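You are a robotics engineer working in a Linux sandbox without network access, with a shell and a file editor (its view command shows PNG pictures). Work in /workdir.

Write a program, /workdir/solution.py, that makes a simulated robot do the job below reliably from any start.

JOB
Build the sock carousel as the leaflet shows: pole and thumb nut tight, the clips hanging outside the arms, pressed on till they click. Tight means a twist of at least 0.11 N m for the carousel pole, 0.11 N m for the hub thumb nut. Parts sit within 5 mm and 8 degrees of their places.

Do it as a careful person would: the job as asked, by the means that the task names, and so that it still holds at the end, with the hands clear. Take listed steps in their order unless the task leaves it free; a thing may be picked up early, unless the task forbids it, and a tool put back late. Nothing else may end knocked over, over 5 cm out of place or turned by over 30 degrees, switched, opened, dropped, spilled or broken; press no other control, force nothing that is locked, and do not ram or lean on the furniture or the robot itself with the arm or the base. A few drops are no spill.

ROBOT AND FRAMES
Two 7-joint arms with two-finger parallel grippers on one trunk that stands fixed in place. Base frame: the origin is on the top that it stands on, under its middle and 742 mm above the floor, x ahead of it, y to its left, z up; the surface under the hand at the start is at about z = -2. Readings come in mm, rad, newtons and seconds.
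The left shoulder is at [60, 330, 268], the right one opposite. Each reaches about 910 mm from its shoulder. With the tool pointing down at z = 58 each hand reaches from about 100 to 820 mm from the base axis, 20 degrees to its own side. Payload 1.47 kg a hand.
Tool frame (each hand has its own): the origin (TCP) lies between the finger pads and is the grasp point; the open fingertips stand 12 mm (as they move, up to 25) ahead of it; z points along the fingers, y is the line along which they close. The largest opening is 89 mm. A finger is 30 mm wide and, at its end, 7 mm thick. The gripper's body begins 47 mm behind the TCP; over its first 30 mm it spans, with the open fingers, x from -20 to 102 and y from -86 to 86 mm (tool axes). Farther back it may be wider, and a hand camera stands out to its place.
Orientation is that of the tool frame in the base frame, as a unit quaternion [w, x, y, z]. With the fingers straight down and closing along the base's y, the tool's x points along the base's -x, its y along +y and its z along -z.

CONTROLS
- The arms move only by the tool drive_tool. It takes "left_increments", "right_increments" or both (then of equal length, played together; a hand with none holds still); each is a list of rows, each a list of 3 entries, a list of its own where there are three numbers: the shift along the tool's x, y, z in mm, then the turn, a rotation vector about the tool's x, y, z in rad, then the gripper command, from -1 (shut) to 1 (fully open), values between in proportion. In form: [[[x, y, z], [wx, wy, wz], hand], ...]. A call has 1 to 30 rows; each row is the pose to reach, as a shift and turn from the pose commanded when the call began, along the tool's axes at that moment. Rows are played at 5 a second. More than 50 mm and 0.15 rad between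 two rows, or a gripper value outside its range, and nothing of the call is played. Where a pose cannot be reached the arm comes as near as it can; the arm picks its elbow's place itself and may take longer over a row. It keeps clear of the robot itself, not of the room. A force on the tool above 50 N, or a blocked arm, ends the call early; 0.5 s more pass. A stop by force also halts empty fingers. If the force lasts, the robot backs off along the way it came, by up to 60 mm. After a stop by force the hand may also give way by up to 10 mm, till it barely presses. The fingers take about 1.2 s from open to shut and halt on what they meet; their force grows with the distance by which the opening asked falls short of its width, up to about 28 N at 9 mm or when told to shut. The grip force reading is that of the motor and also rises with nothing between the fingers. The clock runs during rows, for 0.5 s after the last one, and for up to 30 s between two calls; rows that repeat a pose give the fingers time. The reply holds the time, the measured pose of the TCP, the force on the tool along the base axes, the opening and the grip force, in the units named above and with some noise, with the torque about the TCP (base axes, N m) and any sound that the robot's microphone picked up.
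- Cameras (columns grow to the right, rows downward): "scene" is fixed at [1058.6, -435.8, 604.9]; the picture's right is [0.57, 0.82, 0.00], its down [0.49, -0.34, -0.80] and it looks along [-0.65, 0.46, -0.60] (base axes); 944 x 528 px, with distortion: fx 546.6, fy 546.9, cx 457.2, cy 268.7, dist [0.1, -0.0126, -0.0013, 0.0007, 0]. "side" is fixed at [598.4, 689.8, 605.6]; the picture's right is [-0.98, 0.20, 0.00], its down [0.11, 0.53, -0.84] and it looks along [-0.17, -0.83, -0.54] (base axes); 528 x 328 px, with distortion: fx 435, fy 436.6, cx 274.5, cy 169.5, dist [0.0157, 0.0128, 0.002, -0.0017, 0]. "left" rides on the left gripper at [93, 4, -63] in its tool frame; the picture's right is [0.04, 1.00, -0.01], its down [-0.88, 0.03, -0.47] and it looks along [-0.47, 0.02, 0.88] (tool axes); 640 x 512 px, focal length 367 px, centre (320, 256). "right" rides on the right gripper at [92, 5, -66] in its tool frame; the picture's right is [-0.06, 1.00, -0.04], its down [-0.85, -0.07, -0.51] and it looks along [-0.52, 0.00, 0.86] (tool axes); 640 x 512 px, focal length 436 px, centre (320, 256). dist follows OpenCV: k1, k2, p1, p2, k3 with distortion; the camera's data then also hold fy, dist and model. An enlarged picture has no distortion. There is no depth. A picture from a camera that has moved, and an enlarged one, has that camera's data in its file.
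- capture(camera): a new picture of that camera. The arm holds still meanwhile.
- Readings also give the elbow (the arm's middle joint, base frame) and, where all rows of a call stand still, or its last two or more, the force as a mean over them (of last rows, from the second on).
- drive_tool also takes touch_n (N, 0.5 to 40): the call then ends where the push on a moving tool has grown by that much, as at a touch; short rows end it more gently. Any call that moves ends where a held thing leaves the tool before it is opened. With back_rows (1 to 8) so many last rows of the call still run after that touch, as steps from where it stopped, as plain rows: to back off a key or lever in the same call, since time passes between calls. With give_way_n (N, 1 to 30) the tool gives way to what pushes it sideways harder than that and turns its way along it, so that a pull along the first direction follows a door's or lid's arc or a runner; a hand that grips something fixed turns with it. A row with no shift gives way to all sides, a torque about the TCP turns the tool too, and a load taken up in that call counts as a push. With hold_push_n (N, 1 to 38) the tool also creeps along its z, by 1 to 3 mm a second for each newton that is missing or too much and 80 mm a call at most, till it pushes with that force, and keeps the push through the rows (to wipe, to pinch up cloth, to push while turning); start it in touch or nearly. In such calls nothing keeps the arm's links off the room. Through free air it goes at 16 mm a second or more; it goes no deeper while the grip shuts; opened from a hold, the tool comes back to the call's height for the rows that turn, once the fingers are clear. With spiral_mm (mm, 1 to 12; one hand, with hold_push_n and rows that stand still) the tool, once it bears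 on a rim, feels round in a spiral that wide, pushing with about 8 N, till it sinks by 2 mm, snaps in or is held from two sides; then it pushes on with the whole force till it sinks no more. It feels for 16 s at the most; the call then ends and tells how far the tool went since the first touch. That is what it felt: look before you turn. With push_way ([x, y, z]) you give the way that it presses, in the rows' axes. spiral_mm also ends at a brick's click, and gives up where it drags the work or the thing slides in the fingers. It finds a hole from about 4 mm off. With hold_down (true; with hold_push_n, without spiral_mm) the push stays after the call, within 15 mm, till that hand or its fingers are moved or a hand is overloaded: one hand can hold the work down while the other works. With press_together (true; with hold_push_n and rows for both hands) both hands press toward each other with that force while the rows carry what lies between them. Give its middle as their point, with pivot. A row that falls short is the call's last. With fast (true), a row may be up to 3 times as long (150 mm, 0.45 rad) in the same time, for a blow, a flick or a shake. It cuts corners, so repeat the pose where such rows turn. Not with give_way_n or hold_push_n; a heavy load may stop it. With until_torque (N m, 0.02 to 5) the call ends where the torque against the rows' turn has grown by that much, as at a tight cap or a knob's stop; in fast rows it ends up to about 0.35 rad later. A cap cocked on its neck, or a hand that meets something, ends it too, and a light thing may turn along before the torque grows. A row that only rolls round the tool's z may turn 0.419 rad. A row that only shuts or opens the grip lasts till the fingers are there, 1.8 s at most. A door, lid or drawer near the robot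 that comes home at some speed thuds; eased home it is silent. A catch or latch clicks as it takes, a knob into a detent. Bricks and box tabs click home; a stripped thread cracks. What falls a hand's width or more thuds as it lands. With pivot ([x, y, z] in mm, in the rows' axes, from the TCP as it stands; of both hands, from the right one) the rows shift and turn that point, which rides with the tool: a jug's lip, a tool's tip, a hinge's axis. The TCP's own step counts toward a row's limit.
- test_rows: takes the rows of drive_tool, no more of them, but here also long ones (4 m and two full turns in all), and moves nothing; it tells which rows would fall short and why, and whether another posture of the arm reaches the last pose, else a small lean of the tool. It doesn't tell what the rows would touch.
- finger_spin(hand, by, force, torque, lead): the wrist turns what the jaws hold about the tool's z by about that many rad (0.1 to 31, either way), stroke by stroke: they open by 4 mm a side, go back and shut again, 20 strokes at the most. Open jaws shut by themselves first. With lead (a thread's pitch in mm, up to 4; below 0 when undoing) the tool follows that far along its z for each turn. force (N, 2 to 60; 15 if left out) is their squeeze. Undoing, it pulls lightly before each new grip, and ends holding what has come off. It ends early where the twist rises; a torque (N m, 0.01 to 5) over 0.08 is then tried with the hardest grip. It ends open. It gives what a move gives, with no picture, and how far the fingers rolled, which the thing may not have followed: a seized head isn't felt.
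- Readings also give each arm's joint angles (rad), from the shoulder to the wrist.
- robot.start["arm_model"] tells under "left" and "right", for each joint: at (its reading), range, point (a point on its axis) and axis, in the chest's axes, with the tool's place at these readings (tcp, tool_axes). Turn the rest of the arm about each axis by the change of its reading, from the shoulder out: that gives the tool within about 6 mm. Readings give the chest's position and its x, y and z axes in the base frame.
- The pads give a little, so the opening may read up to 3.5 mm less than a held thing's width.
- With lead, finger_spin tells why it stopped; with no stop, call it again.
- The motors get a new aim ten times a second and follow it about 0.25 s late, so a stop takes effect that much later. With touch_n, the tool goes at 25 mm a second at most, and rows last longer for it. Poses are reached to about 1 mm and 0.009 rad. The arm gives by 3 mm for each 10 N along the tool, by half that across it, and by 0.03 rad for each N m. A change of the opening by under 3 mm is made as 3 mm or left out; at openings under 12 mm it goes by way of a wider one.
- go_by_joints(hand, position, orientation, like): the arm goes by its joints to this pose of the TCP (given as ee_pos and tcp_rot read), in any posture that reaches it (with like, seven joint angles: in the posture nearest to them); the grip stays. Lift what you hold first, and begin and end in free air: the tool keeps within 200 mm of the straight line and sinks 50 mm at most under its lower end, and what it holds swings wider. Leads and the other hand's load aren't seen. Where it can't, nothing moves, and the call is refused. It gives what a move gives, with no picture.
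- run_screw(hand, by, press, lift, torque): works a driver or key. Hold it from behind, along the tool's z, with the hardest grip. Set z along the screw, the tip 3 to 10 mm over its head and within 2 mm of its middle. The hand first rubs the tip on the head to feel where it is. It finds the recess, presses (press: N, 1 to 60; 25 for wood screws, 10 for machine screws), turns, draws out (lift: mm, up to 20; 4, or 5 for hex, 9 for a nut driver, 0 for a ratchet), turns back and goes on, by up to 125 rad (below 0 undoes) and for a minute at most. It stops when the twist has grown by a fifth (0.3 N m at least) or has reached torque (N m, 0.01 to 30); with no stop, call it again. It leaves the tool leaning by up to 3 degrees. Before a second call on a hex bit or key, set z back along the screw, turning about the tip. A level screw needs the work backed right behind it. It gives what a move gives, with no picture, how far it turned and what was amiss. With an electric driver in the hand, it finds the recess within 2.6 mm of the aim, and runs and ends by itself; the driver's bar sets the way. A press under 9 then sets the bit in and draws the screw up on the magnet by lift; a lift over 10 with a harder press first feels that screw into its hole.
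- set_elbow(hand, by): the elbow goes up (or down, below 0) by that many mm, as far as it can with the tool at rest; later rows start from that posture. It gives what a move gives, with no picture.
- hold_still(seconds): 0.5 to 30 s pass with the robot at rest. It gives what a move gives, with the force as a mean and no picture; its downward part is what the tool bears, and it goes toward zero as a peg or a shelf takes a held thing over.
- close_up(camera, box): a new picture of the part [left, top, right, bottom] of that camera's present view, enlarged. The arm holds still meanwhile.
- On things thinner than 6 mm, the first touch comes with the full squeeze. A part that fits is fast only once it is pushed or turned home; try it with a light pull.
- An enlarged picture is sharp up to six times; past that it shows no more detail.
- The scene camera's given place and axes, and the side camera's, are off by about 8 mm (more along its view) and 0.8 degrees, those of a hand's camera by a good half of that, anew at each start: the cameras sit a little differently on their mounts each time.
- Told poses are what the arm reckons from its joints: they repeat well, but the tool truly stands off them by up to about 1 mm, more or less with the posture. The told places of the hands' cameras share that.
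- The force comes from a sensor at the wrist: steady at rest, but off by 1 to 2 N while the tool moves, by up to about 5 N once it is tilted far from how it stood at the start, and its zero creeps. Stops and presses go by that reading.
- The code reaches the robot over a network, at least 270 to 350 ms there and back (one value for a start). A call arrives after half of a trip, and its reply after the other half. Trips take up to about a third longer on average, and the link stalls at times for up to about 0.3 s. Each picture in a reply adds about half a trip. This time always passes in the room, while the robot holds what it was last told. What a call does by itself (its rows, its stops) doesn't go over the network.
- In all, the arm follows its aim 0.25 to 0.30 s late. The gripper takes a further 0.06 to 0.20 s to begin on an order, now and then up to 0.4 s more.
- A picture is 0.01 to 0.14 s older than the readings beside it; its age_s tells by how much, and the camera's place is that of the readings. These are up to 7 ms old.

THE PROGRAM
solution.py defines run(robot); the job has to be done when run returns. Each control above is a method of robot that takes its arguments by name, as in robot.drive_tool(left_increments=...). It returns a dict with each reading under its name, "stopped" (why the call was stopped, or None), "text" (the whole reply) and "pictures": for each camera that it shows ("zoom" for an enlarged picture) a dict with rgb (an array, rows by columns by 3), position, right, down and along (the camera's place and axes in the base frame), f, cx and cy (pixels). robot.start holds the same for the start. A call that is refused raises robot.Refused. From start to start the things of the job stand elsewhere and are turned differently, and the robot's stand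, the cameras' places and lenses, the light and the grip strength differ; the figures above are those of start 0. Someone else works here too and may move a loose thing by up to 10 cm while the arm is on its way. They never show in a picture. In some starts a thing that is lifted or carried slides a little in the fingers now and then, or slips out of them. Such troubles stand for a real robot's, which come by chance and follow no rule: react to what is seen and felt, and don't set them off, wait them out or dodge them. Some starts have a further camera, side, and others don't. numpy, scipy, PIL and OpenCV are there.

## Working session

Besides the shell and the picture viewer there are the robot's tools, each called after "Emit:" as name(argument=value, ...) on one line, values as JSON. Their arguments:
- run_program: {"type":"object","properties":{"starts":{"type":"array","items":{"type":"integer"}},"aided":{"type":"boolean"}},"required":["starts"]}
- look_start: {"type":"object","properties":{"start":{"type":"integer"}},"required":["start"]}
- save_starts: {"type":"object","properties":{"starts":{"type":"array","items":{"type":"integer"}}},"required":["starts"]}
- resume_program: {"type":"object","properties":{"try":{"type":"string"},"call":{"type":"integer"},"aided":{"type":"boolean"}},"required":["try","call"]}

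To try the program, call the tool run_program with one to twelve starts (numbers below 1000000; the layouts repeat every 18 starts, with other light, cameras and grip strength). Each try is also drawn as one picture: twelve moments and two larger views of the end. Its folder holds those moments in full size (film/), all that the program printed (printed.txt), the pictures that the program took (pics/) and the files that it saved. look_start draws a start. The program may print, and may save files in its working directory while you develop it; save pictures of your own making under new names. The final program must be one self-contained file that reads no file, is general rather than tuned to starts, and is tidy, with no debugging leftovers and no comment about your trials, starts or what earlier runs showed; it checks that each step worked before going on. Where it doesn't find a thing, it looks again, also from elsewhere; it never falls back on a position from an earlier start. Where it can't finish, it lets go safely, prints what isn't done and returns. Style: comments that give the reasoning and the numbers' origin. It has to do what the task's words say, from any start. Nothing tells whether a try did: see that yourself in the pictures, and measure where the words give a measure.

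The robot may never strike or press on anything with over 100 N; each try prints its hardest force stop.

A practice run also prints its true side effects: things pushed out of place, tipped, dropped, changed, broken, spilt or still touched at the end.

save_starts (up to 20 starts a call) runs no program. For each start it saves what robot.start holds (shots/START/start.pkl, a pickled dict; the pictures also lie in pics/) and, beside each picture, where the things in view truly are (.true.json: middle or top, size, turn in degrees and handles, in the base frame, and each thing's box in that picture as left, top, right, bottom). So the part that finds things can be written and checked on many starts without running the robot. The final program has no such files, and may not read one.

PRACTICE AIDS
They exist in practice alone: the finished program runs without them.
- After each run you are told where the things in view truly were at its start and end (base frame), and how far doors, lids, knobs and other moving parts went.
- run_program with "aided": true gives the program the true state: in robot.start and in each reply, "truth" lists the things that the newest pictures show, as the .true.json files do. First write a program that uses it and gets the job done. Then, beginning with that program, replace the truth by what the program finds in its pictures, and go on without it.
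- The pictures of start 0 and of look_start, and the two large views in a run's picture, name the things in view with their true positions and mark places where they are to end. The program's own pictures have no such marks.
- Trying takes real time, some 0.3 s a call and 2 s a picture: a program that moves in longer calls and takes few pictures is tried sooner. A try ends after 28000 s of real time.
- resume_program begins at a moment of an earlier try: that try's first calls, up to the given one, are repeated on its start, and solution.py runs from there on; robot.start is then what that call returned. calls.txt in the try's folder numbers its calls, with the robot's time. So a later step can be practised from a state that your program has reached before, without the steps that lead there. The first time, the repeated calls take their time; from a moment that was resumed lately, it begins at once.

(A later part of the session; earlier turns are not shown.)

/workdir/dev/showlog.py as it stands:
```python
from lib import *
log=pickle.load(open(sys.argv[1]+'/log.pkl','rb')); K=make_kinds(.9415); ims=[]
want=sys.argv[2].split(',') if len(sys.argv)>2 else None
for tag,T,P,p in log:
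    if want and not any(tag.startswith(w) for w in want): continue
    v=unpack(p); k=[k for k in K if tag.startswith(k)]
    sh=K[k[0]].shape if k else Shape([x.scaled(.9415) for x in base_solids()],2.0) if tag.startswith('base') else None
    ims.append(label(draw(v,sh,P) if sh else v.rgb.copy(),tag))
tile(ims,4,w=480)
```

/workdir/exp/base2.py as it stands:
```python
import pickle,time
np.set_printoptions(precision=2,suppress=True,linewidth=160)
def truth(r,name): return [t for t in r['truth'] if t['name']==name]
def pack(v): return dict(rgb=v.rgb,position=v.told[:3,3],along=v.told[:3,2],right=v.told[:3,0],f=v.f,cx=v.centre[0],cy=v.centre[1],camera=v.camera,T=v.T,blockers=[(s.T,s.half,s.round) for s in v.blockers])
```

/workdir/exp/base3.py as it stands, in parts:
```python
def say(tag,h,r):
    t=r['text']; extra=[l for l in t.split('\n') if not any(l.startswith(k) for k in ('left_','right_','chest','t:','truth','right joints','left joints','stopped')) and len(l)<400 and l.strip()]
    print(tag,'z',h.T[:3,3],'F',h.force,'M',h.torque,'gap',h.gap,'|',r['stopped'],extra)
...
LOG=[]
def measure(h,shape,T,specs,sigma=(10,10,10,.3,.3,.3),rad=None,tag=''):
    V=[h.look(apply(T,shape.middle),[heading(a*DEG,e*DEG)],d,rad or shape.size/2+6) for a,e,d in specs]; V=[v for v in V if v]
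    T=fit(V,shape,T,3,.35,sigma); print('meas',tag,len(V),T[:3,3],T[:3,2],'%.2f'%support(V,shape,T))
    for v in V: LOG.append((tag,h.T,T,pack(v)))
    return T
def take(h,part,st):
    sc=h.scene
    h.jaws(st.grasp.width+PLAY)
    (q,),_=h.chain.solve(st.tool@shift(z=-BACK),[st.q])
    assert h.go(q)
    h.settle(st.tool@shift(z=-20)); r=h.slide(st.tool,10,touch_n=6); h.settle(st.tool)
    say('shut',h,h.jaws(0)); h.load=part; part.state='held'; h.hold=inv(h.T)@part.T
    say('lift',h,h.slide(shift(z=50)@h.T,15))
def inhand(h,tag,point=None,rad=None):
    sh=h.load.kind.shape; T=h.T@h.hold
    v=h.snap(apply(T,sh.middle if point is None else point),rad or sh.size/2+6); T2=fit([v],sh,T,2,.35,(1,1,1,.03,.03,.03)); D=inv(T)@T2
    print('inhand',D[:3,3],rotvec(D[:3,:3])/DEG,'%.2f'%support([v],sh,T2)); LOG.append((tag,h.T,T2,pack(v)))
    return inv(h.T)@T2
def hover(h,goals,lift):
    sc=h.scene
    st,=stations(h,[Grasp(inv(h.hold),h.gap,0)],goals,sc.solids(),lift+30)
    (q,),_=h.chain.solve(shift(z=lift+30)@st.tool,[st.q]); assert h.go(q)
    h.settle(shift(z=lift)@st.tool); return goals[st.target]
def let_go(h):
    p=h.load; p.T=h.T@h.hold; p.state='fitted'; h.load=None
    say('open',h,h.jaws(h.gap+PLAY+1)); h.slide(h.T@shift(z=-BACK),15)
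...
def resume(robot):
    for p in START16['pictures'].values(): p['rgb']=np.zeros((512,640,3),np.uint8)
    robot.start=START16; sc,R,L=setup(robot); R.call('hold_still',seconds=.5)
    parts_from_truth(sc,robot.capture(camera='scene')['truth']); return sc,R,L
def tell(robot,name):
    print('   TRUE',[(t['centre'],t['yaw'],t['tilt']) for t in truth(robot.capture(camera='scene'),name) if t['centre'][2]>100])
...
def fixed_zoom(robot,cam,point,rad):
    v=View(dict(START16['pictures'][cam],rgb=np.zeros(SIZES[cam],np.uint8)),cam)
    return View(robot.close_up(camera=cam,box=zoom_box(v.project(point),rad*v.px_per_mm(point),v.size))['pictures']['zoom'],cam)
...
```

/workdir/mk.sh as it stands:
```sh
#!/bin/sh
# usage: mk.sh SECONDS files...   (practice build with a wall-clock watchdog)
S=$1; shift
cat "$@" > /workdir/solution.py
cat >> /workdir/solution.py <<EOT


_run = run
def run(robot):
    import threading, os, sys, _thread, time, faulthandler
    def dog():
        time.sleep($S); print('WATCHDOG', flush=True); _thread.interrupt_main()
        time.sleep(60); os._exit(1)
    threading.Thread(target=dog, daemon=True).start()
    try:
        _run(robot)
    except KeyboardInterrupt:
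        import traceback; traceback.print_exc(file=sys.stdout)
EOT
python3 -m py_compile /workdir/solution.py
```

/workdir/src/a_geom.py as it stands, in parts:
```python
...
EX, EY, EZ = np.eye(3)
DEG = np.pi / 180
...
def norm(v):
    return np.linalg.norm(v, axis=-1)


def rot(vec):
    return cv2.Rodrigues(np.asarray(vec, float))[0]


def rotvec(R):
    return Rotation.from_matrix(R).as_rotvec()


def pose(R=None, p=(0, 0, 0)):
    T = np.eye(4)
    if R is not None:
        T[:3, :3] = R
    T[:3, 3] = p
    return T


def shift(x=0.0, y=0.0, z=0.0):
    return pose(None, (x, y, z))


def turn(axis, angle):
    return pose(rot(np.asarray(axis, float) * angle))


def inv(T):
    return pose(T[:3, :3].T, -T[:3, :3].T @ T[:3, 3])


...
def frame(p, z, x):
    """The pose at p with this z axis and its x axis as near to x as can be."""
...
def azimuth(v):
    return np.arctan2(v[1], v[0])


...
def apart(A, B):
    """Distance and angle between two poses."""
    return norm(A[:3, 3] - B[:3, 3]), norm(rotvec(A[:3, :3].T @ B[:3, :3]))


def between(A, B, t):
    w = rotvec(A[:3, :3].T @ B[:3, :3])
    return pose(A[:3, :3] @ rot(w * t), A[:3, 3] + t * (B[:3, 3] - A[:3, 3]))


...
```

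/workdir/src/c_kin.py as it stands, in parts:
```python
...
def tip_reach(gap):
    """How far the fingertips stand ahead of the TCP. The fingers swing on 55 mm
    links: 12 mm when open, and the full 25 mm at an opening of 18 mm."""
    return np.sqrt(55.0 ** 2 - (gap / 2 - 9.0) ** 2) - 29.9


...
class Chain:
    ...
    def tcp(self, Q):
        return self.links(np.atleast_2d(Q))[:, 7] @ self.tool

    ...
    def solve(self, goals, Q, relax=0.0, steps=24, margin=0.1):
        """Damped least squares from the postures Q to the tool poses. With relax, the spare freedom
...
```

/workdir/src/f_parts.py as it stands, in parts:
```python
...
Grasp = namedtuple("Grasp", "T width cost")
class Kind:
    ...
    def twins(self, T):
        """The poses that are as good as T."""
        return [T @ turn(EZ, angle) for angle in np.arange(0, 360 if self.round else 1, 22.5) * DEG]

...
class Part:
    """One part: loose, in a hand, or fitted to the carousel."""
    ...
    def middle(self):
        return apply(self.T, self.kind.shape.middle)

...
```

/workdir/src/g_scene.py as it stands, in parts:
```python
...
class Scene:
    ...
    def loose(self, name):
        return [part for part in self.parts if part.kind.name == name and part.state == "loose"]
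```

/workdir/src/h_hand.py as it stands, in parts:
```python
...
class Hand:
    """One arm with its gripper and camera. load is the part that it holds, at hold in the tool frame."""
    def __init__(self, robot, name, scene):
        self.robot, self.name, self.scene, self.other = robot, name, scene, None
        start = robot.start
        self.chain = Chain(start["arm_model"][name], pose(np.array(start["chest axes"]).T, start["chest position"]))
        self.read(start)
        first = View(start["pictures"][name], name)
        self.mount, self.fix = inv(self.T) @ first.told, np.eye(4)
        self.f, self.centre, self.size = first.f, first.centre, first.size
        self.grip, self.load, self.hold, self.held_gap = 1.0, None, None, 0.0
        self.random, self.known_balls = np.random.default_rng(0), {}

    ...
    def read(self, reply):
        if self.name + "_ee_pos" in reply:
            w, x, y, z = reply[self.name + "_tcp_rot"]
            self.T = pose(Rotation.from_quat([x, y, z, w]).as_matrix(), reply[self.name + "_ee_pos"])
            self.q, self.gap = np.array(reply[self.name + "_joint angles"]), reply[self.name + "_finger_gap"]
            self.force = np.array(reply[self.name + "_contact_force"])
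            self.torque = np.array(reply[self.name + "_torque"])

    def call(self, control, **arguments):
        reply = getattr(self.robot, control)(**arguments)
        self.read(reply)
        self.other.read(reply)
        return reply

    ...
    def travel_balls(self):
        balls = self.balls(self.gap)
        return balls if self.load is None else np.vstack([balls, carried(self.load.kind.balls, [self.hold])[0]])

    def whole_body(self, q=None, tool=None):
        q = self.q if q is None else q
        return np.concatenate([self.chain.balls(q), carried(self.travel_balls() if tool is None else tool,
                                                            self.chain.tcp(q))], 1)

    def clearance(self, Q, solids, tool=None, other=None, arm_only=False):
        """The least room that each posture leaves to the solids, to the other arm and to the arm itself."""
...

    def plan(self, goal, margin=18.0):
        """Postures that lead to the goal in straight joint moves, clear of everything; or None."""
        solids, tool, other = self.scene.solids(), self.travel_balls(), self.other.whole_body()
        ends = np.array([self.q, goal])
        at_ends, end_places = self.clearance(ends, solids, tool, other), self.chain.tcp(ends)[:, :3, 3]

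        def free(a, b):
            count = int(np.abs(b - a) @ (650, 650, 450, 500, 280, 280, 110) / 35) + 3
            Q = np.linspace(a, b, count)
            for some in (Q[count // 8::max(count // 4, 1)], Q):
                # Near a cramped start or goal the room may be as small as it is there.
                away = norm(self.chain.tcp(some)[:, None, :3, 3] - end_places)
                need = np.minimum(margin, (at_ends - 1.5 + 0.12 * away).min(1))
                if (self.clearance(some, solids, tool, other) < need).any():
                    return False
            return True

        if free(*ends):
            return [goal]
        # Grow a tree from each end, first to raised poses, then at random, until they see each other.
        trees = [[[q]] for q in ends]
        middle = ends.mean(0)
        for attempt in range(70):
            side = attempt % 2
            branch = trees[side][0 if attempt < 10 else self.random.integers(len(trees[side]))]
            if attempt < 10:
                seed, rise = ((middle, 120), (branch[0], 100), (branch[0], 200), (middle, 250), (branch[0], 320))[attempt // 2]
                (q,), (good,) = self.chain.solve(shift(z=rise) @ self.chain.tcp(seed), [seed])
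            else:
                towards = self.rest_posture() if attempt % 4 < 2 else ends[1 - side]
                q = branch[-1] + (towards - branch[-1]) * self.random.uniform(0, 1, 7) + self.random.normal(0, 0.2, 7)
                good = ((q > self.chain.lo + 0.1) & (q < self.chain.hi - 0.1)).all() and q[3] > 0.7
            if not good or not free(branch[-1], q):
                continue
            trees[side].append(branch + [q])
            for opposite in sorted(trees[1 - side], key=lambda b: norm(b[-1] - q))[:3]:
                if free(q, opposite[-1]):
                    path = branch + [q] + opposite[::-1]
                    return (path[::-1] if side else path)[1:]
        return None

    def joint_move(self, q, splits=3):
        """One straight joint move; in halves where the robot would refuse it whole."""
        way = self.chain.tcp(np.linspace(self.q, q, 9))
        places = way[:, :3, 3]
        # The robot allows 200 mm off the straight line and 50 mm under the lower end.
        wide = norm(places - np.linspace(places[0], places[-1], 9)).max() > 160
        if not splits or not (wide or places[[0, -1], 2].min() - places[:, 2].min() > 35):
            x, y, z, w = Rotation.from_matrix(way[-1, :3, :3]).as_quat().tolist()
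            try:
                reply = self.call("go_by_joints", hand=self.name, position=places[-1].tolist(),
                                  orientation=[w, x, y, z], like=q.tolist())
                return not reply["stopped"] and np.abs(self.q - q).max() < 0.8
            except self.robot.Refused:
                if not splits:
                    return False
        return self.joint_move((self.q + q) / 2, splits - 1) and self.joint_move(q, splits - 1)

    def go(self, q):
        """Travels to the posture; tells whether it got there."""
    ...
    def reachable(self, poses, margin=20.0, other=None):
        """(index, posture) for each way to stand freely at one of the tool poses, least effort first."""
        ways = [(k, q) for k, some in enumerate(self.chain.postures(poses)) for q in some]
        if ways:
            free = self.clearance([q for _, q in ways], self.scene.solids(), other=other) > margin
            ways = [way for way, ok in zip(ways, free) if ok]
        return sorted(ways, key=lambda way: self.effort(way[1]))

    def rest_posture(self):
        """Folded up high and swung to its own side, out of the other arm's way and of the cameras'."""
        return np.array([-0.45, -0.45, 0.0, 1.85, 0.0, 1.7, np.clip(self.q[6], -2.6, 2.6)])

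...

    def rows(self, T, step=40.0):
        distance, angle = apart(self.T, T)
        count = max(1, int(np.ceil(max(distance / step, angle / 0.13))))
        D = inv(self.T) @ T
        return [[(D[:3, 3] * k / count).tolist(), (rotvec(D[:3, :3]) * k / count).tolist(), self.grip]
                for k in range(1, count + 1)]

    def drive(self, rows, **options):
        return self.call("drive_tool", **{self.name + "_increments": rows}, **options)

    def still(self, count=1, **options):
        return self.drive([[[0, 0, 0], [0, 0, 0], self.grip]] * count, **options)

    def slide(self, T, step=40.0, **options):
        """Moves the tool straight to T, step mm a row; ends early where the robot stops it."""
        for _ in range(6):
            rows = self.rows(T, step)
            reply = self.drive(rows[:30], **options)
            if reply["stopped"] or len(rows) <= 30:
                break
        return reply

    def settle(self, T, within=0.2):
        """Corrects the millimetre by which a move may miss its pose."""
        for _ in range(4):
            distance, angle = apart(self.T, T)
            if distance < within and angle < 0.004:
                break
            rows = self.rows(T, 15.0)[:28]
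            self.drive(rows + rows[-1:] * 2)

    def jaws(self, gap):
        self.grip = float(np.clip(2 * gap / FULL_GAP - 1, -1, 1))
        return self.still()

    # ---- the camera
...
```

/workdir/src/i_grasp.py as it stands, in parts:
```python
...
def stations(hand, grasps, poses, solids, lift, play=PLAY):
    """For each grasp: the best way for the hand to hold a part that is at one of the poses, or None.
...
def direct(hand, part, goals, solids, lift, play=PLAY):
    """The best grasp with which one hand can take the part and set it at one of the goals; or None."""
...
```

```bash
cd /workdir && head -42 runs/018_start16/printed.txt
```

```text
(0, 0, 0) 1
[[ 0.04  0.04  0.04  0.04  0.04]
 [ 0.22  0.22  0.22  0.22  0.22]
 [ 0.01  0.01  0.01  0.01  0.01]
 [ 0.01  0.01  0.01  0.01  0.01]
 [ 0.    0.    0.    0.    0.  ]
 [-0.11 -0.11 -0.11 -0.11 -0.11]]
(0, 0, 0) 3
[[ 0.04  0.04  0.04  0.04  0.04]
 [ 0.22  0.22  0.22  0.22  0.22]
 [ 0.01  0.01  0.01  0.01  0.01]
 [ 0.01  0.01  0.01  0.01  0.01]
 [ 0.    0.    0.    0.    0.  ]
 [-0.11 -0.11 -0.11 -0.11 -0.11]]
(0, 0, 1) 1
[[-0.3  -0.47 -0.5  -0.14 -0.28]
 [-0.01  0.13  0.13 -0.19 -0.17]
 [ 0.16 -0.26 -1.17 -0.52 -0.42]
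 [ 0.01  0.01  0.01  0.01  0.01]
 [ 0.    0.    0.    0.    0.  ]
 [-0.11 -0.11 -0.11 -0.11 -0.11]]
(0, 0, 1) 3
[[-0.53 -0.67  0.03 -0.49 -0.71]
 [-0.18 -0.02 -0.38 -0.43 -0.35]
 [-0.46 -0.46 -0.24 -0.35 -0.27]
 [ 0.01  0.01  0.01  0.01  0.01]
 [ 0.    0.    0.    0.    0.  ]
 [-0.11 -0.11 -0.11 -0.11 -0.11]]
(0.3, 0, 0) 3
[[-1.01 -0.11 -0.24 -0.54 -0.36]
 [-0.35  0.2   0.12  0.12  0.05]
 [-0.27  0.15 -0.73 -0.73 -0.82]
 [ 0.01  0.01  0.01  0.01  0.01]
 [ 0.    0.    0.    0.    0.  ]
 [-0.11 -0.11 -0.11 -0.11 -0.11]]
12.3:0.1 11.4:-0.1 9.7:1.0 9.4:2.4 9.4:5.7 9.3:7.3 9.3:8.9 9.2:11.9 9.1:13.5 8.6:16.5 7.5:16.7 7.1:18.0 6.9:20.1 6.5:20.9 4.9:21.0 3.6:21.3 1.5:21.5 0.8:21.8 0.3:24.2 0.3:26.5 0.3:28.1 0.3:31.5 [-11.14   0.05  31.51]
   TRUE [([465.0, -271.0, 210.0], -158.0, 1), ([472.0, -213.0, 211.0], 145.0, 1), ([567.0, -284.0, 220.0], -37.0, 4)]
12.1:-0.0 10.9:0.2 10.1:-0.0 7.9:0.1 6.9:1.2 6.7:3.4 6.7:5.0 6.6:8.2 6.6:9.5 6.6:12.7 6.5:14.0 6.3:15.5 4.6:15.7 3.5:14.9 1.6:15.8 0.1:15.8 0.1:17.7 0.1:19.2 0.1:22.5 0.1:24.1 0.1:26.9 0.1:28.7 0.3:31.3 [-8.9  -1.15 31.28]
   TRUE [([467.0, -274.0, 211.0], -154.0, 0), ([470.0, -215.0, 211.0], 148.0, 1), ([569.0, -282.0, 211.0], -37.0, 1)]
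meas cover 2 [ 392.22 -177.88    5.88] [-0.  0.  1.] 0.87
shut z [ 392.3 -180.8   38.6] F [-1.4 -0.5  7.8] M [ 0.11 -0.09 -0.02] gap 20.9 | None []
lift z [ 391.5 -181.3   85.5] F [ 0.2 -0.5  0. ] M [0.09 0.04 0.  ] gap 20.9 | None []
```

```bash
cd /workdir && tail -12 runs/018_start16/calls.txt
```

```text
451 800.8 s drive_tool
452 802.2 s drive_tool
453 803.6 s drive_tool
454 805.5 s drive_tool
455 806.9 s drive_tool
456 807.2 s capture
457 810.1 s go_by_joints
458 812.7 s go_by_joints
459 813.0 s close_up
460 818.6 s go_by_joints
461 819.0 s close_up
462 820.5 s drive_tool
```

View /workdir/runs/018_start16/film.png

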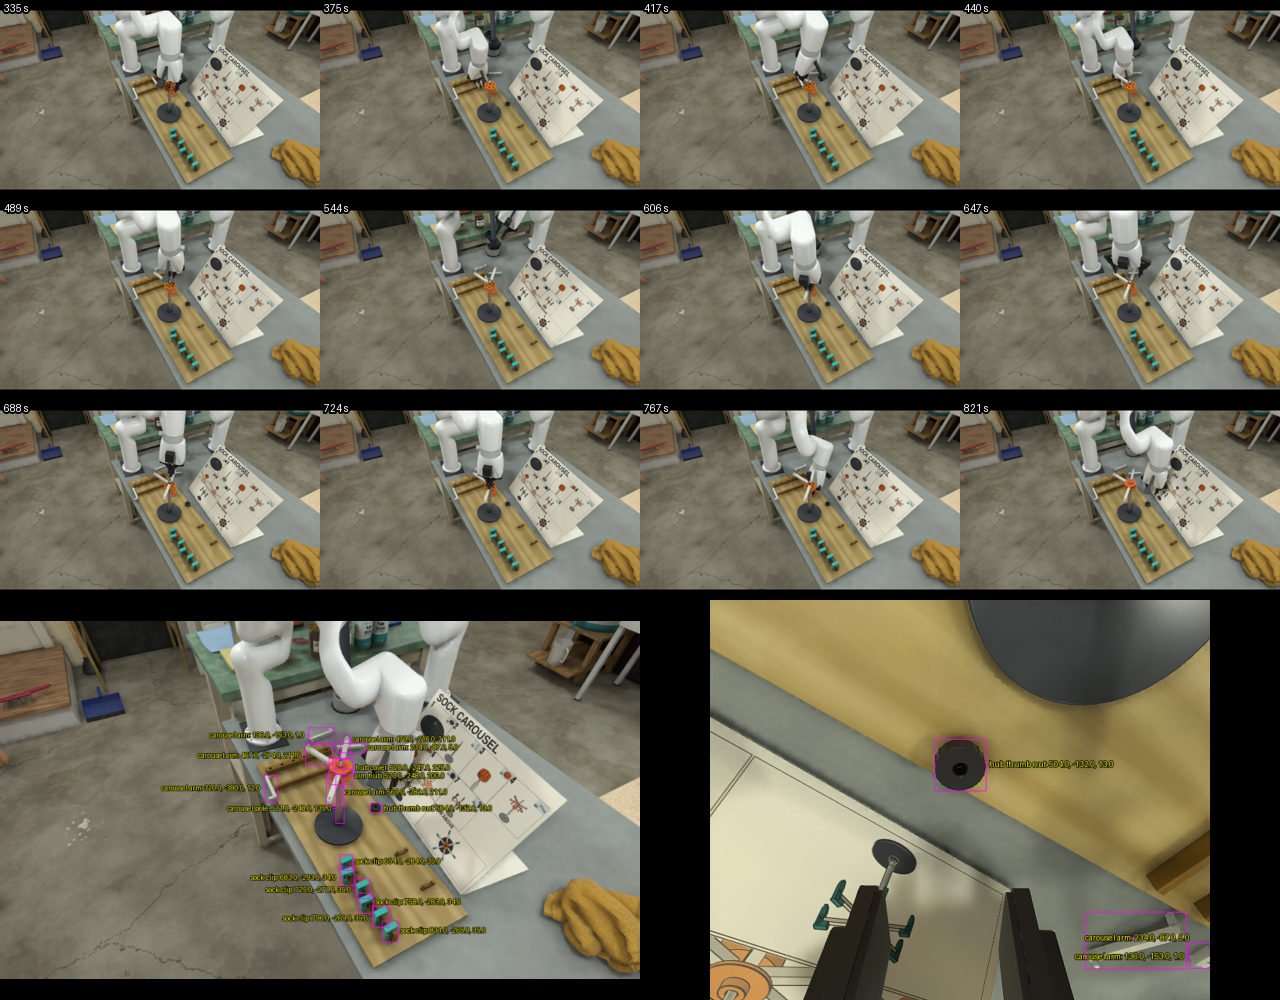

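```bash
cd /workdir && python3 - <<'E'
p='src/h_hand.py'; s=open(p).read()
a=s.index("    def plan(self, goal"); b=s.index("    def joint_move")
s=s[:a]+'''    def plan(self, goal, margin=18.0):
        """Postures that lead to the goal in straight joint moves, clear of everything; or None."""
        solids, tool, other = self.scene.solids(), self.travel_balls(), self.other.whole_body()
        ends = np.array([self.q, goal])
        at_ends, end_places = self.clearance(ends, solids, tool, other), self.chain.tcp(ends)[:, :3, 3]

        def headway(a, b):
            """The share of the move from a to b that is free."""
            # The weights are about how far (mm) a radian of each joint moves the hand.
            count = int(np.abs(b - a) @ (650, 650, 450, 500, 280, 280, 110) / 30) + 3
            Q = np.linspace(a, b, count)
            for first in range(0, count, 12):
                some = Q[first:first + 12]
                # Near a cramped start or goal the room may be as small as it is there.
                away = norm(self.chain.tcp(some)[:, None, :3, 3] - end_places)
                short = self.clearance(some, solids, tool, other) < np.minimum(margin, (at_ends - 2 + 0.06 * away).min(1))
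                if short.any():
                    return (first + short.argmax() - 1) / count
            return 1.0

        def straightened(path):
            kept = [0]
            while kept[-1] < len(path) - 1:
                later = range(len(path) - 1, kept[-1] + 1, -1)
                kept.append(next((k for k in later if headway(path[kept[-1]], path[k]) == 1), kept[-1] + 1))
            return [path[k] for k in kept[1:]]

        if headway(*ends) == 1:
            return [goal]
        # Grow a tree from each end until they see each other: first by backing out and rising, then at random.
        trees = [[[q]] for q in ends]
        for attempt in range(400):
            side = attempt % 2
            branch = trees[side][-1 if attempt < 8 else -self.random.integers(min(len(trees[side]), 6) + 1)]
            q, good = branch[-1], True
            if attempt < 8 or attempt % 6 < 4:
                scatter = self.random.normal(0, attempt >= 8, 6)
                T = shift(*50 * scatter[:3] + 70 * EZ) @ self.chain.tcp(q)[0] @ pose(rot(0.15 * scatter[3:]), -30 * EZ)
                (q,), (good,) = self.chain.solve(T, [q])
            else:
                towards = self.rest_posture() if attempt % 4 < 2 else trees[1 - side][-1][-1]
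                q = q + (towards - q) * self.random.uniform(0, 1, 7) + self.random.normal(0, 0.2, 7)
                q = np.clip(q, self.chain.lo + 0.15, self.chain.hi - 0.15)
            share = headway(branch[-1], q) if good and q[3] > 0.62 else 0
            if share < 0.3:
                continue
            q = q if share == 1 else branch[-1] + 0.8 * share * (q - branch[-1])
            trees[side].append(branch + [q])
            for opposite in trees[1 - side][-1:] + sorted(trees[1 - side][:-1], key=lambda b: norm(b[-1] - q))[:1]:
                if headway(q, opposite[-1]) == 1:
                    path = branch + [q] + opposite[::-1]
                    return straightened(path[::-1] if side else path)
        return None

'''+s[b:]
a=s.index("    def rows(self, T"); b=s.index("    def jaws")
s=s[:a]+'''    def drive(self, rows, **options):
        return self.call("drive_tool", **{self.name + "_increments": rows}, **options)

    def still(self, count=1):
        return self.drive([[[0, 0, 0], [0, 0, 0], self.grip]] * count)

    def take_aim(self):
        self.aim, self.aims_seen = self.T, 1

    def slide(self, T, step=30.0, bearing=False, **options):
        """Commands the tool straight to T, step mm a row. With bearing it presses on something,
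        so that it is bound to stand off the commanded pose."""
        distance, angle = apart(self.aim, T)
        count = int(np.clip(np.ceil(max(distance / step, angle / 0.13)), 1, 30))
        D = inv(self.aim) @ T
        reply = self.drive([[(D[:3, 3] * k / count).tolist(), (rotvec(D[:3, :3]) * k / count).tolist(), self.grip]
                            for k in range(1, count + 1)], **options)
        if reply["stopped"] or (not bearing and apart(T, self.T)[0] > 2.5):
            self.take_aim()
        elif bearing:
            self.aim = T
        else:
            # Each move ends a few tenths off at random, so the commanded pose is averaged and not chased.
            self.aims_seen = min(self.aims_seen + 1, 5)
            self.aim = between(T, self.T, 1 / self.aims_seen)
        return reply

'''+s[b:]
s=s.replace('''                return not reply["stopped"] and np.abs(self.q - q).max() < 0.8''','''                self.take_aim()
                return not reply["stopped"] and np.abs(self.q - q).max() < 0.8''')
s=s.replace('''        self.read(start)
''','''        self.read(start)
        self.take_aim()
''')
open(p,'w').write(s)

p='exp/base3.py'; s=open(p).read()
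s+='''
def settle(h,T): h.slide(T,15)
Hand.settle=settle
def push(h,tool,f0,most,inward=np.zeros(3),step=2.5,n=30,floor=-3):
    for k in range(n):
        F=h.force-f0; side=F+inward*F[2]; side[2]=0
        r=h.slide(shift(*(0.25*side-step*EZ))@h.aim,bearing=True); F=h.force-f0; D=h.T[:3,3]-tool[:3,3]
        extra={k:v for k,v in r.items() if k not in('text','truth','pictures','t','stopped') and not k.startswith(('left','right','chest'))}
        print('  ',D,F,extra or '',r['stopped'] or '')
        if F[2]>most or D[2]<floor or extra: break
    h.slide(h.T,5,bearing=True); print('  unl',h.T[:3,3]-tool[:3,3],h.force-f0)
'''
s=s.replace("R.call('hold_still',seconds=.5)","R.call('hold_still',seconds=.5); R.take_aim(); L.take_aim(); R.grip=2*R.gap/89-1")
open(p,'w').write(s)
E
cat > exp/e11.py <<'E'
def run(robot):
  try:
    sc,R,L=resume(robot); s=sc.scale
    pole=sc.loose('pole')[0]; pole.state='fitted'; pole.T=shift(520.5,-247.8,30.65)
    hubT=shift(520.9,-247.7,190.3)
    if not sc.loose('nut'): sc.parts.append(Part(sc.kinds['nut'],None))
    nut=sc.loose('nut')[0]; nut.T=shift(504.7,-131.7,5.8)
    goals=nut.kind.twins(hubT@shift(z=41.2*s))
    st=direct(R,nut,goals,sc.solids([nut]),70); t=time.process_time(); take(R,nut,st); print('cpu',time.process_time()-t)
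    g=hover(R,goals,25); R.hold=inhand(R,'nuthover'); tool=g@inv(R.hold)
    for z in (18,15,13): R.slide(shift(z=z)@tool)
    push(R,tool,R.force,5,step=2); let_go(R); tell(robot,'hub thumb nut')
    top=nut.T@shift(z=6*s+tip_reach(28)); R.slide(frame(top[:3,3],-EZ,R.T[:3,0]),10)
    for k in range(2):
        r=R.call('finger_spin',hand='right',by=25,force=20,torque=.14,lead=1.25); say('spin',R,r); tell(robot,'hub thumb nut'); tell(robot,'carousel pole'); tell(robot,'carousel arm')
        if r['stopped']: break
    R.take_aim(); R.slide(R.T@shift(z=-50))
    arms=[a for a in sc.loose('arm') if a.middle[2]>200]
    for clip in sorted(sc.loose('clip'),key=lambda c:c.T[0,3])[1:3]:
        clip.T=measure(R,clip.kind.shape,clip.T,[(240,45,220),(290,45,220)],tag='clip')
        for a in arms: a.T=measure(R,a.kind.shape,a.T,[(200,60,200),(290,55,200)],tag='arm')
        goals=[a.T@shift(88*s,0,10*s) for a in arms]
        st=direct(R,clip,goals,sc.solids([clip]),70); print(st.grasp.T[:3,3],st.grasp.width); take(R,clip,st); inhand(R,'clipin')
        g=hover(R,goals,20); R.hold=inhand(R,'cliphover'); tool=g@inv(R.hold)
        arms=[a for a,k in zip(arms,goals) if k is not g]
        for z in (14,11,9): R.slide(shift(z=z)@tool)
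        for cam in ('scene','side'): LOG.append(('x'+cam,R.T@R.hold,g,pack(fixed_zoom(robot,cam,g[:3,3],60))))
        push(R,tool,R.force,30,-.15*g[:3,0],step=2); let_go(R); tell(robot,'sock clip'); tell(robot,'carousel pole')
        measure(R,clip.kind.shape,clip.T,[(azimuth(g[:3,0])/DEG+d,20,200) for d in (90,-90)],tag='clip')
  finally:
    pickle.dump(LOG,open('log.pkl','wb'))
E
./mk.sh 1200 src/*_*.py exp/base2.py exp/base3.py exp/e11.py
```

```text
(no output)
```

Emit:
resume_program(try="018_start16", call=462, aided=true)

```text
start 16: the program ran to its end; ended at 1120 s after 133 calls; force stops 0; side effects: none; picture: runs/019_start16/film.png
truly, at the start (base frame, mm): arm hub middle [395.0, -293.0, 15.0], turned -82.0 degrees; hub cover middle [391.0, -178.0, 12.0], turned 99.0 degrees; carousel arm middle [320.0, -380.0, 12.0], turned -178.0 degrees; carousel arm middle [136.0, -153.0, 1.0], turned -80.0 degrees; carousel arm middle [234.0, -87.0, 5.0], turned 84.0 degrees; carousel arm middle [285.0, -241.0, 24.0], turned -174.0 degrees; carousel arm middle [289.0, -210.0, 24.0], turned 178.0 degrees; carousel arm middle [302.0, -171.0, 24.0], turned -7.0 degrees; carousel pole middle [728.0, -128.0, 22.0], turned 96.0 degrees; hub thumb nut middle [504.0, -132.0, 13.0], turned -76.0 degrees; sock clip middle [654.0, -284.0, 35.0], turned -84.0 degrees; sock clip middle [683.0, -293.0, 34.0], turned -94.0 degrees; sock clip middle [725.0, -276.0, 35.0], turned -84.0 degrees; sock clip middle [758.0, -283.0, 34.0], turned -88.0 degrees; sock clip middle [796.0, -269.0, 35.0], turned -84.0 degrees; sock clip middle [831.0, -265.0, 35.0], turned -84.0 degrees
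truly, at the end (base frame, mm): arm hub middle [520.0, -248.0, 200.0], turned -152.0 degrees; hub cover middle [520.0, -248.0, 225.0], turned 4.0 degrees; carousel arm middle [320.0, -380.0, 12.0], turned -178.0 degrees; carousel arm middle [136.0, -153.0, 1.0], turned -80.0 degrees; carousel arm middle [234.0, -87.0, 5.0], turned 84.0 degrees; carousel arm middle [467.0, -275.0, 209.0], turned -153.0 degrees; carousel arm middle [469.0, -217.0, 208.0], turned 150.0 degrees; carousel arm middle [569.0, -281.0, 213.0], turned -35.0 degrees; carousel pole middle [520.0, -248.0, 135.0], turned 5.0 degrees; hub thumb nut middle [520.0, -248.0, 239.0], turned -12.0 degrees; sock clip middle [654.0, -284.0, 35.0], turned -84.0 degrees; sock clip middle [428.0, -193.0, 201.0], turned 147.0 degrees; sock clip middle [425.0, -297.0, 201.0], turned -153.0 degrees; sock clip middle [758.0, -283.0, 34.0], turned -88.0 degrees; sock clip middle [796.0, -269.0, 35.0], turned -84.0 degrees; sock clip middle [831.0, -265.0, 35.0], turned -84.0 degrees
, ([569.0, -282.0, 211.0], -36.0, 1)]
spin z [ 520.3 -248.5  261.5] F [ 0.2 -0.2  0. ] M [0.03 0.04 0.  ] gap 42.1 | None ['fingers rolled: 15.708', 'strokes: 6']
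   TRUE [([520.0, -248.0, 239.0], -12.0, 0)]
   TRUE [([520.0, -248.0, 135.0], 5.0, 0)]
   TRUE [([467.0, -274.0, 210.0], -154.0, 1), ([470.0, -216.0, 210.0], 148.0, 0), ([569.0, -283.0, 211.0], -36.0, 1)]
meas clip 2 [ 683.25 -287.32   47.48] [-0.   -0.09  1.  ] 0.72
meas arm 2 [ 505.54 -255.66  209.  ] [ 0.01 -0.05  1.  ] 0.72
meas arm 2 [ 506.07 -240.07  212.17] [-0.05 -0.01  1.  ] 0.70
meas arm 2 [ 534.39 -258.26  212.18] [-0.02 -0.06  1.  ] 0.72
[ 7.53 -0.   28.98] 28.245
shut z [ 683.5 -296.9   78.8] F [-0.4  0.1  5.6] M [0.08 0.07 0.03] gap 28.4 | None []
lift z [ 683.2 -297.2  127.8] F [0.2 0.2 0. ] M [-0.02  0.04  0.01] gap 28.4 | None []
inhand [-1.13 -0.5   0.84] [-0.19 -0.28  0.41] 0.69
inhand [-0.82 -0.4   0.7 ] [ 0.41 -0.18  0.51] 0.66
   [-0.1  -0.16  7.05] [0.1 0.2 0.3]  
   [0.2  0.04 4.95] [ 0.1 -0.1  0.2]  
   [ 0.3  -0.16  3.05] [ 0.2 -0.3  0.2]  
   [ 0.   -0.16  0.85] [0.  0.  0.4]  
   [ 0.1   0.04 -1.35] [0.2 0.2 0.3]  
   [ 0.2   0.34 -3.35] [-0.4  0.6  1.2]  
  unl [ 0.2   0.14 -3.45] [-0.7  0.6  0.9]
open z [ 427.6 -192.2  245.5] F [ 0.3 -0.2  0.3] M [0.04 0.05 0.  ] gap 38.2 | None []
   TRUE [([429.0, -192.0, 201.0], 147.0, 3)]
   TRUE [([520.0, -248.0, 135.0], 5.0, 0)]
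meas clip 2 [ 434.54 -197.09  215.62] [-0.03  0.05  1.  ] 0.59
meas clip 2 [ 724.17 -270.15   46.77] [-0.   -0.03  1.  ] 0.62
meas arm 2 [ 505.54 -255.91  209.17] [-0.01 -0.03  1.  ] 0.72
meas arm 2 [ 533.58 -258.81  215.78] [-0.02 -0.07  1.  ] 0.70
[ 7.53 -0.   28.98] 28.245
shut z [ 724.9 -278.3   75.4] F [-0.3  0.9  0.3] M [0.09 0.01 0.  ] gap 28.1 | None []
lift z [ 724.  -278.5  125. ] F [ 0.  -0.3 -0.6] M [0.05 0.01 0.  ] gap 28.1 | None []
inhand [-0.16 -0.31 -0.09] [-0.11 -0.67  0.32] 0.45
inhand [ 0.09  0.33 -0.1 ] [-0.16 -0.73 -0.08] 0.48
   [-0.27  0.43  7.37] [ 0.  -0.1 -0.1]  
   [-0.27  0.33  5.07] [ 0.2 -0.3 -0.3]  
   [-0.07 -0.67  2.97] [0.3 0.3 0. ]  
   [-0.27 -0.57  1.07] [-0.1  0.1  0.4]  
   [-0.27 -0.57 -1.03] [0.2 0.2 0.3]  
   [ 0.03  0.33 -3.13] [-0.7 -0.6  0.6]  
  unl [ 0.03  0.23 -3.03] [-0.2 -0.2  0.4]
open z [ 424.2 -296.9  242.2] F [0.2 0.1 0.3] M [-0.01  0.04  0.  ] gap 38.2 | None []
   TRUE [([428.0, -193.0, 201.0], 147.0, 3), ([425.0, -297.0, 201.0], -153.0, 3)]
   TRUE [([520.0, -248.0, 135.0], 5.0, 0)]
meas clip 2 [ 431.94 -294.39  215.58] [-0.05 -0.    1.  ] 0.64
```

```bash
cd /workdir && head -c 3000 runs/019_start16/printed.txt
```

```text
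shut z [ 505.2 -131.3   33.6] F [ 0.  -0.2  0.4] M [ 0.07 -0.01  0.  ] gap 28.1 | None []
lift z [ 505.1 -131.5   84. ] F [ 0.2 -0.1 -0.2] M [0.02 0.04 0.  ] gap 28.1 | None []
cpu 0.032181029000000194
inhand [0.84 0.26 0.39] [-0.01 -0.49 -0.  ] 0.84
   [-0.32  0.45 10.7 ] [ 0.  -0.4  0. ]  
   [-0.02  0.25  8.7 ] [ 1.2 -0.2 -0.6]  
   [0.48 0.15 8.8 ] [-2.5  0.   4. ]  
   [ 0.28 -0.05  8.7 ] [-1.4  0.5  6.6]  
  unl [0.08 0.15 8.8 ] [-0.3 -0.1  0.9]
open z [ 520.9 -247.8  265.2] F [-0.3 -0.2  0.2] M [ 0.04 -0.03  0.01] gap 38.2 | None []
   TRUE [([520.0, -248.0, 245.0], 37.0, 0)]
spin z [ 521.  -248.1  264.7] F [ 0.2 -0.1  0.2] M [ 0.03  0.05 -0.01] gap 42.1 | None ['fingers rolled: 16.581', 'strokes: 6']
   TRUE [([520.0, -248.0, 242.0], 167.0, 0)]
   TRUE [([520.0, -248.0, 135.0], 5.0, 0)]
   TRUE [([467.0, -274.0, 210.0], -154.0, 0), ([470.0, -216.0, 211.0], 148.0, 0), ([569.0, -282.0, 211.0], -36.0, 1)]
spin z [ 520.3 -248.5  261.5] F [ 0.2 -0.2  0. ] M [0.03 0.04 0.  ] gap 42.1 | None ['fingers rolled: 15.708', 'strokes: 6']
   TRUE [([520.0, -248.0, 239.0], -12.0, 0)]
   TRUE [([520.0, -248.0, 135.0], 5.0, 0)]
   TRUE [([467.0, -274.0, 210.0], -154.0, 1), ([470.0, -216.0, 210.0], 148.0, 0), ([569.0, -283.0, 211.0], -36.0, 1)]
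meas clip 2 [ 683.25 -287.32   47.48] [-0.   -0.09  1.  ] 0.72
meas arm 2 [ 505.54 -255.66  209.  ] [ 0.01 -0.05  1.  ] 0.72
meas arm 2 [ 506.07 -240.07  212.17] [-0.05 -0.01  1.  ] 0.70
meas arm 2 [ 534.39 -258.26  212.18] [-0.02 -0.06  1.  ] 0.72
[ 7.53 -0.   28.98] 28.245
shut z [ 683.5 -296.9   78.8] F [-0.4  0.1  5.6] M [0.08 0.07 0.03] gap 28.4 | None []
lift z [ 683.2 -297.2  127.8] F [0.2 0.2 0. ] M [-0.02  0.04  0.01] gap 28.4 | None []
inhand [-1.13 -0.5   0.84] [-0.19 -0.28  0.41] 0.69
inhand [-0.82 -0.4   0.7 ] [ 0.41 -0.18  0.51] 0.66
   [-0.1  -0.16  7.05] [0.1 0.2 0.3]  
   [0.2  0.04 4.95] [ 0.1 -0.1  0.2]  
   [ 0.3  -0.16  3.05] [ 0.2 -0.3  0.2]  
   [ 0.   -0.16  0.85] [0.  0.  0.4]  
   [ 0.1   0.04 -1.35] [0.2 0.2 0.3]  
   [ 0.2   0.34 -3.35] [-0.4  0.6  1.2]  
  unl [ 0.2   0.14 -3.45] [-0.7  0.6  0.9]
open z [ 427.6 -192.2  245.5] F [ 0.3 -0.2  0.3] M [0.04 0.05 0.  ] gap 38.2 | None []
   TRUE [([429.0, -192.0, 201.0], 147.0, 3)]
   TRUE [([520.0, -248.0, 135.0], 5.0, 0)]
meas clip 2 [ 434.54 -197.09  215.62] [-0.03  0.05  1.  ] 0.59
meas clip 2 [ 724.17 -270.15   46.77] [-0.   -0.03  1.  ] 0.62
meas arm 2 [ 505.54 -255.91  209.17] [-0.01 -0.03  1.  ] 0.72
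meas arm 2 [ 533.58 -258.81  215.78] [-0.02 -0.07  1.  ] 0.70
[ 7.53 -0.   28.98] 28.245
shut z [ 724.9 -278.3   75.4] F [-0.3  0.9  0.3] M [0.09 0.01 0.  ] gap 28.1 | None []
lift z [ 724.  -278.5  125. ] F [ 0.  -0.3 -0.6] M [0.05 0.01 0.  ] gap 28.1 | None []
inhand [-0.16 -0.31 -0.09] [-0.11 -0.67  0.32] 0.45
inhand [ 0.09  0.33 -0.1 ] [-0.16 -0.73 -0.08] 0.48
   [-0.27  0.43  7.37] [ 0.  -0.1 -0.1]  
   [-0.27  0.33  5.07] [ 0.2 -0.3 -0.3]  
   [-0.07 -0.67  2.97] [0.3 0.3 0. ]  
   [-0.27 -0.57  1.07] [-0.1  0.1  0.4]  
   [-0.27 -0.
```

```bash
cd /workdir && tail -1 runs/019_start16/calls.txt; python3 dev/showlog.py runs/019_start16 clip,x
```

```text
595 1120.0 s close_up
```

View /workdir/dev/m1.png

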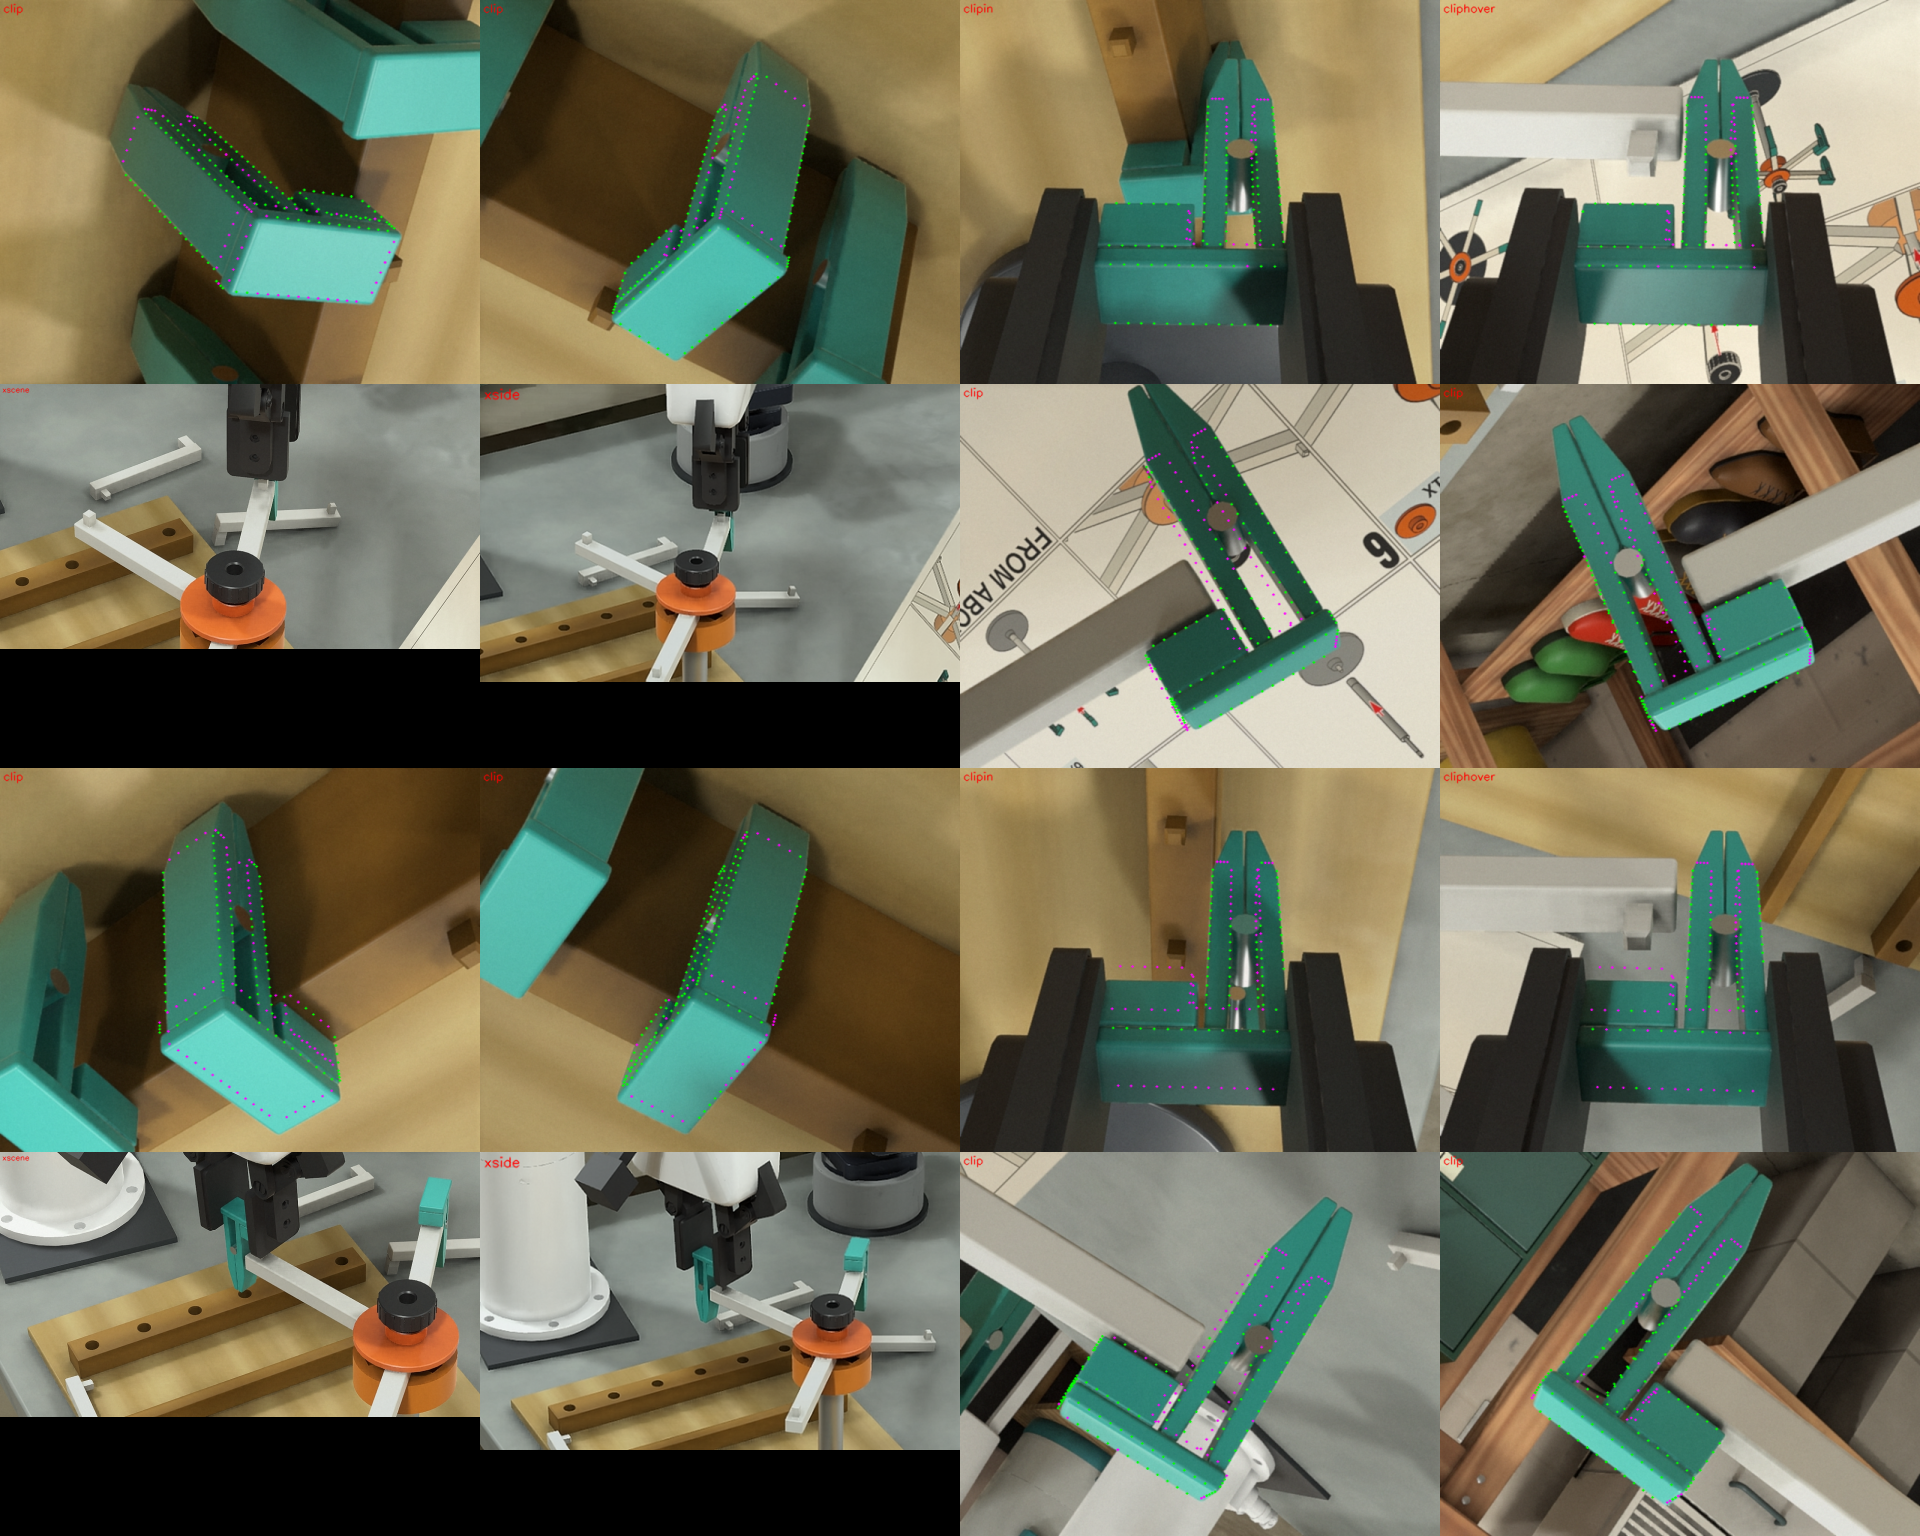

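```bash
cd /workdir
cat > exp/e12.py <<'E'
def run(robot):
  try:
    sc,R,L=resume(robot); s=sc.scale
    pole=sc.loose('pole')[0]; pole.state='fitted'; pole.T=shift(520.5,-247.8,30.65)
    nut=sc.loose('nut')[0]; nut.T=shift(520.6,-248,232)
    st,=stations(R,[Grasp(shift(z=6*s+tip_reach(28))@turn(EX,np.pi),28,0)],nut.kind.twins(nut.T),sc.solids([nut]),60)
    R.jaws(38); (q,),_=R.chain.solve(st.tool@shift(z=-50),[st.q]); assert R.go(q); R.slide(st.tool@shift(z=-15)); R.slide(st.tool)
    for k in range(2):
        r=R.call('finger_spin',hand='right',by=25,force=20,torque=.16,lead=1.25); say('spin',R,r); tell(robot,'hub thumb nut'); tell(robot,'carousel pole'); tell(robot,'carousel arm')
        if r['stopped']: break
    r=R.call('finger_spin',hand='right',by=1,force=20,torque=.16,lead=1.25); say('spin again',R,r); tell(robot,'hub thumb nut'); tell(robot,'carousel pole')
    R.take_aim(); R.slide(R.T@shift(z=-50))
    for clip in [c for c in sc.loose('clip') if c.T[2,3]>150]:
        clip.T=measure(R,clip.kind.shape,clip.T,[(240,45,220),(120,45,220)],tag='clip'); g=frame(clip.T[:3,3],EZ,clip.T[:3,0])
        R.jaws(0); tools=[g@shift(0,0,13*s+tip_reach(0))@turn(EX,np.pi)@turn(EZ,a) for a in (np.pi/2,-np.pi/2)]
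        k,q=R.reachable([shift(z=40)@t for t in tools],5)[0]; assert R.go(q); tool=tools[k]
        for z in (10,3): R.slide(shift(z=z)@tool)
        push(R,tool,R.force,36,-.15*g[:3,0],step=2,floor=-9,n=40); R.slide(shift(z=40)@tool); tell(robot,'sock clip'); tell(robot,'carousel pole')
        measure(R,clip.kind.shape,clip.T,[(azimuth(g[:3,0])/DEG+d,5,200) for d in (90,-90)],tag='clip')
  finally:
    pickle.dump(LOG,open('log.pkl','wb'))
E
./mk.sh 1200 src/*_*.py exp/base2.py exp/base3.py exp/e12.py
```

```text
(no output)
```

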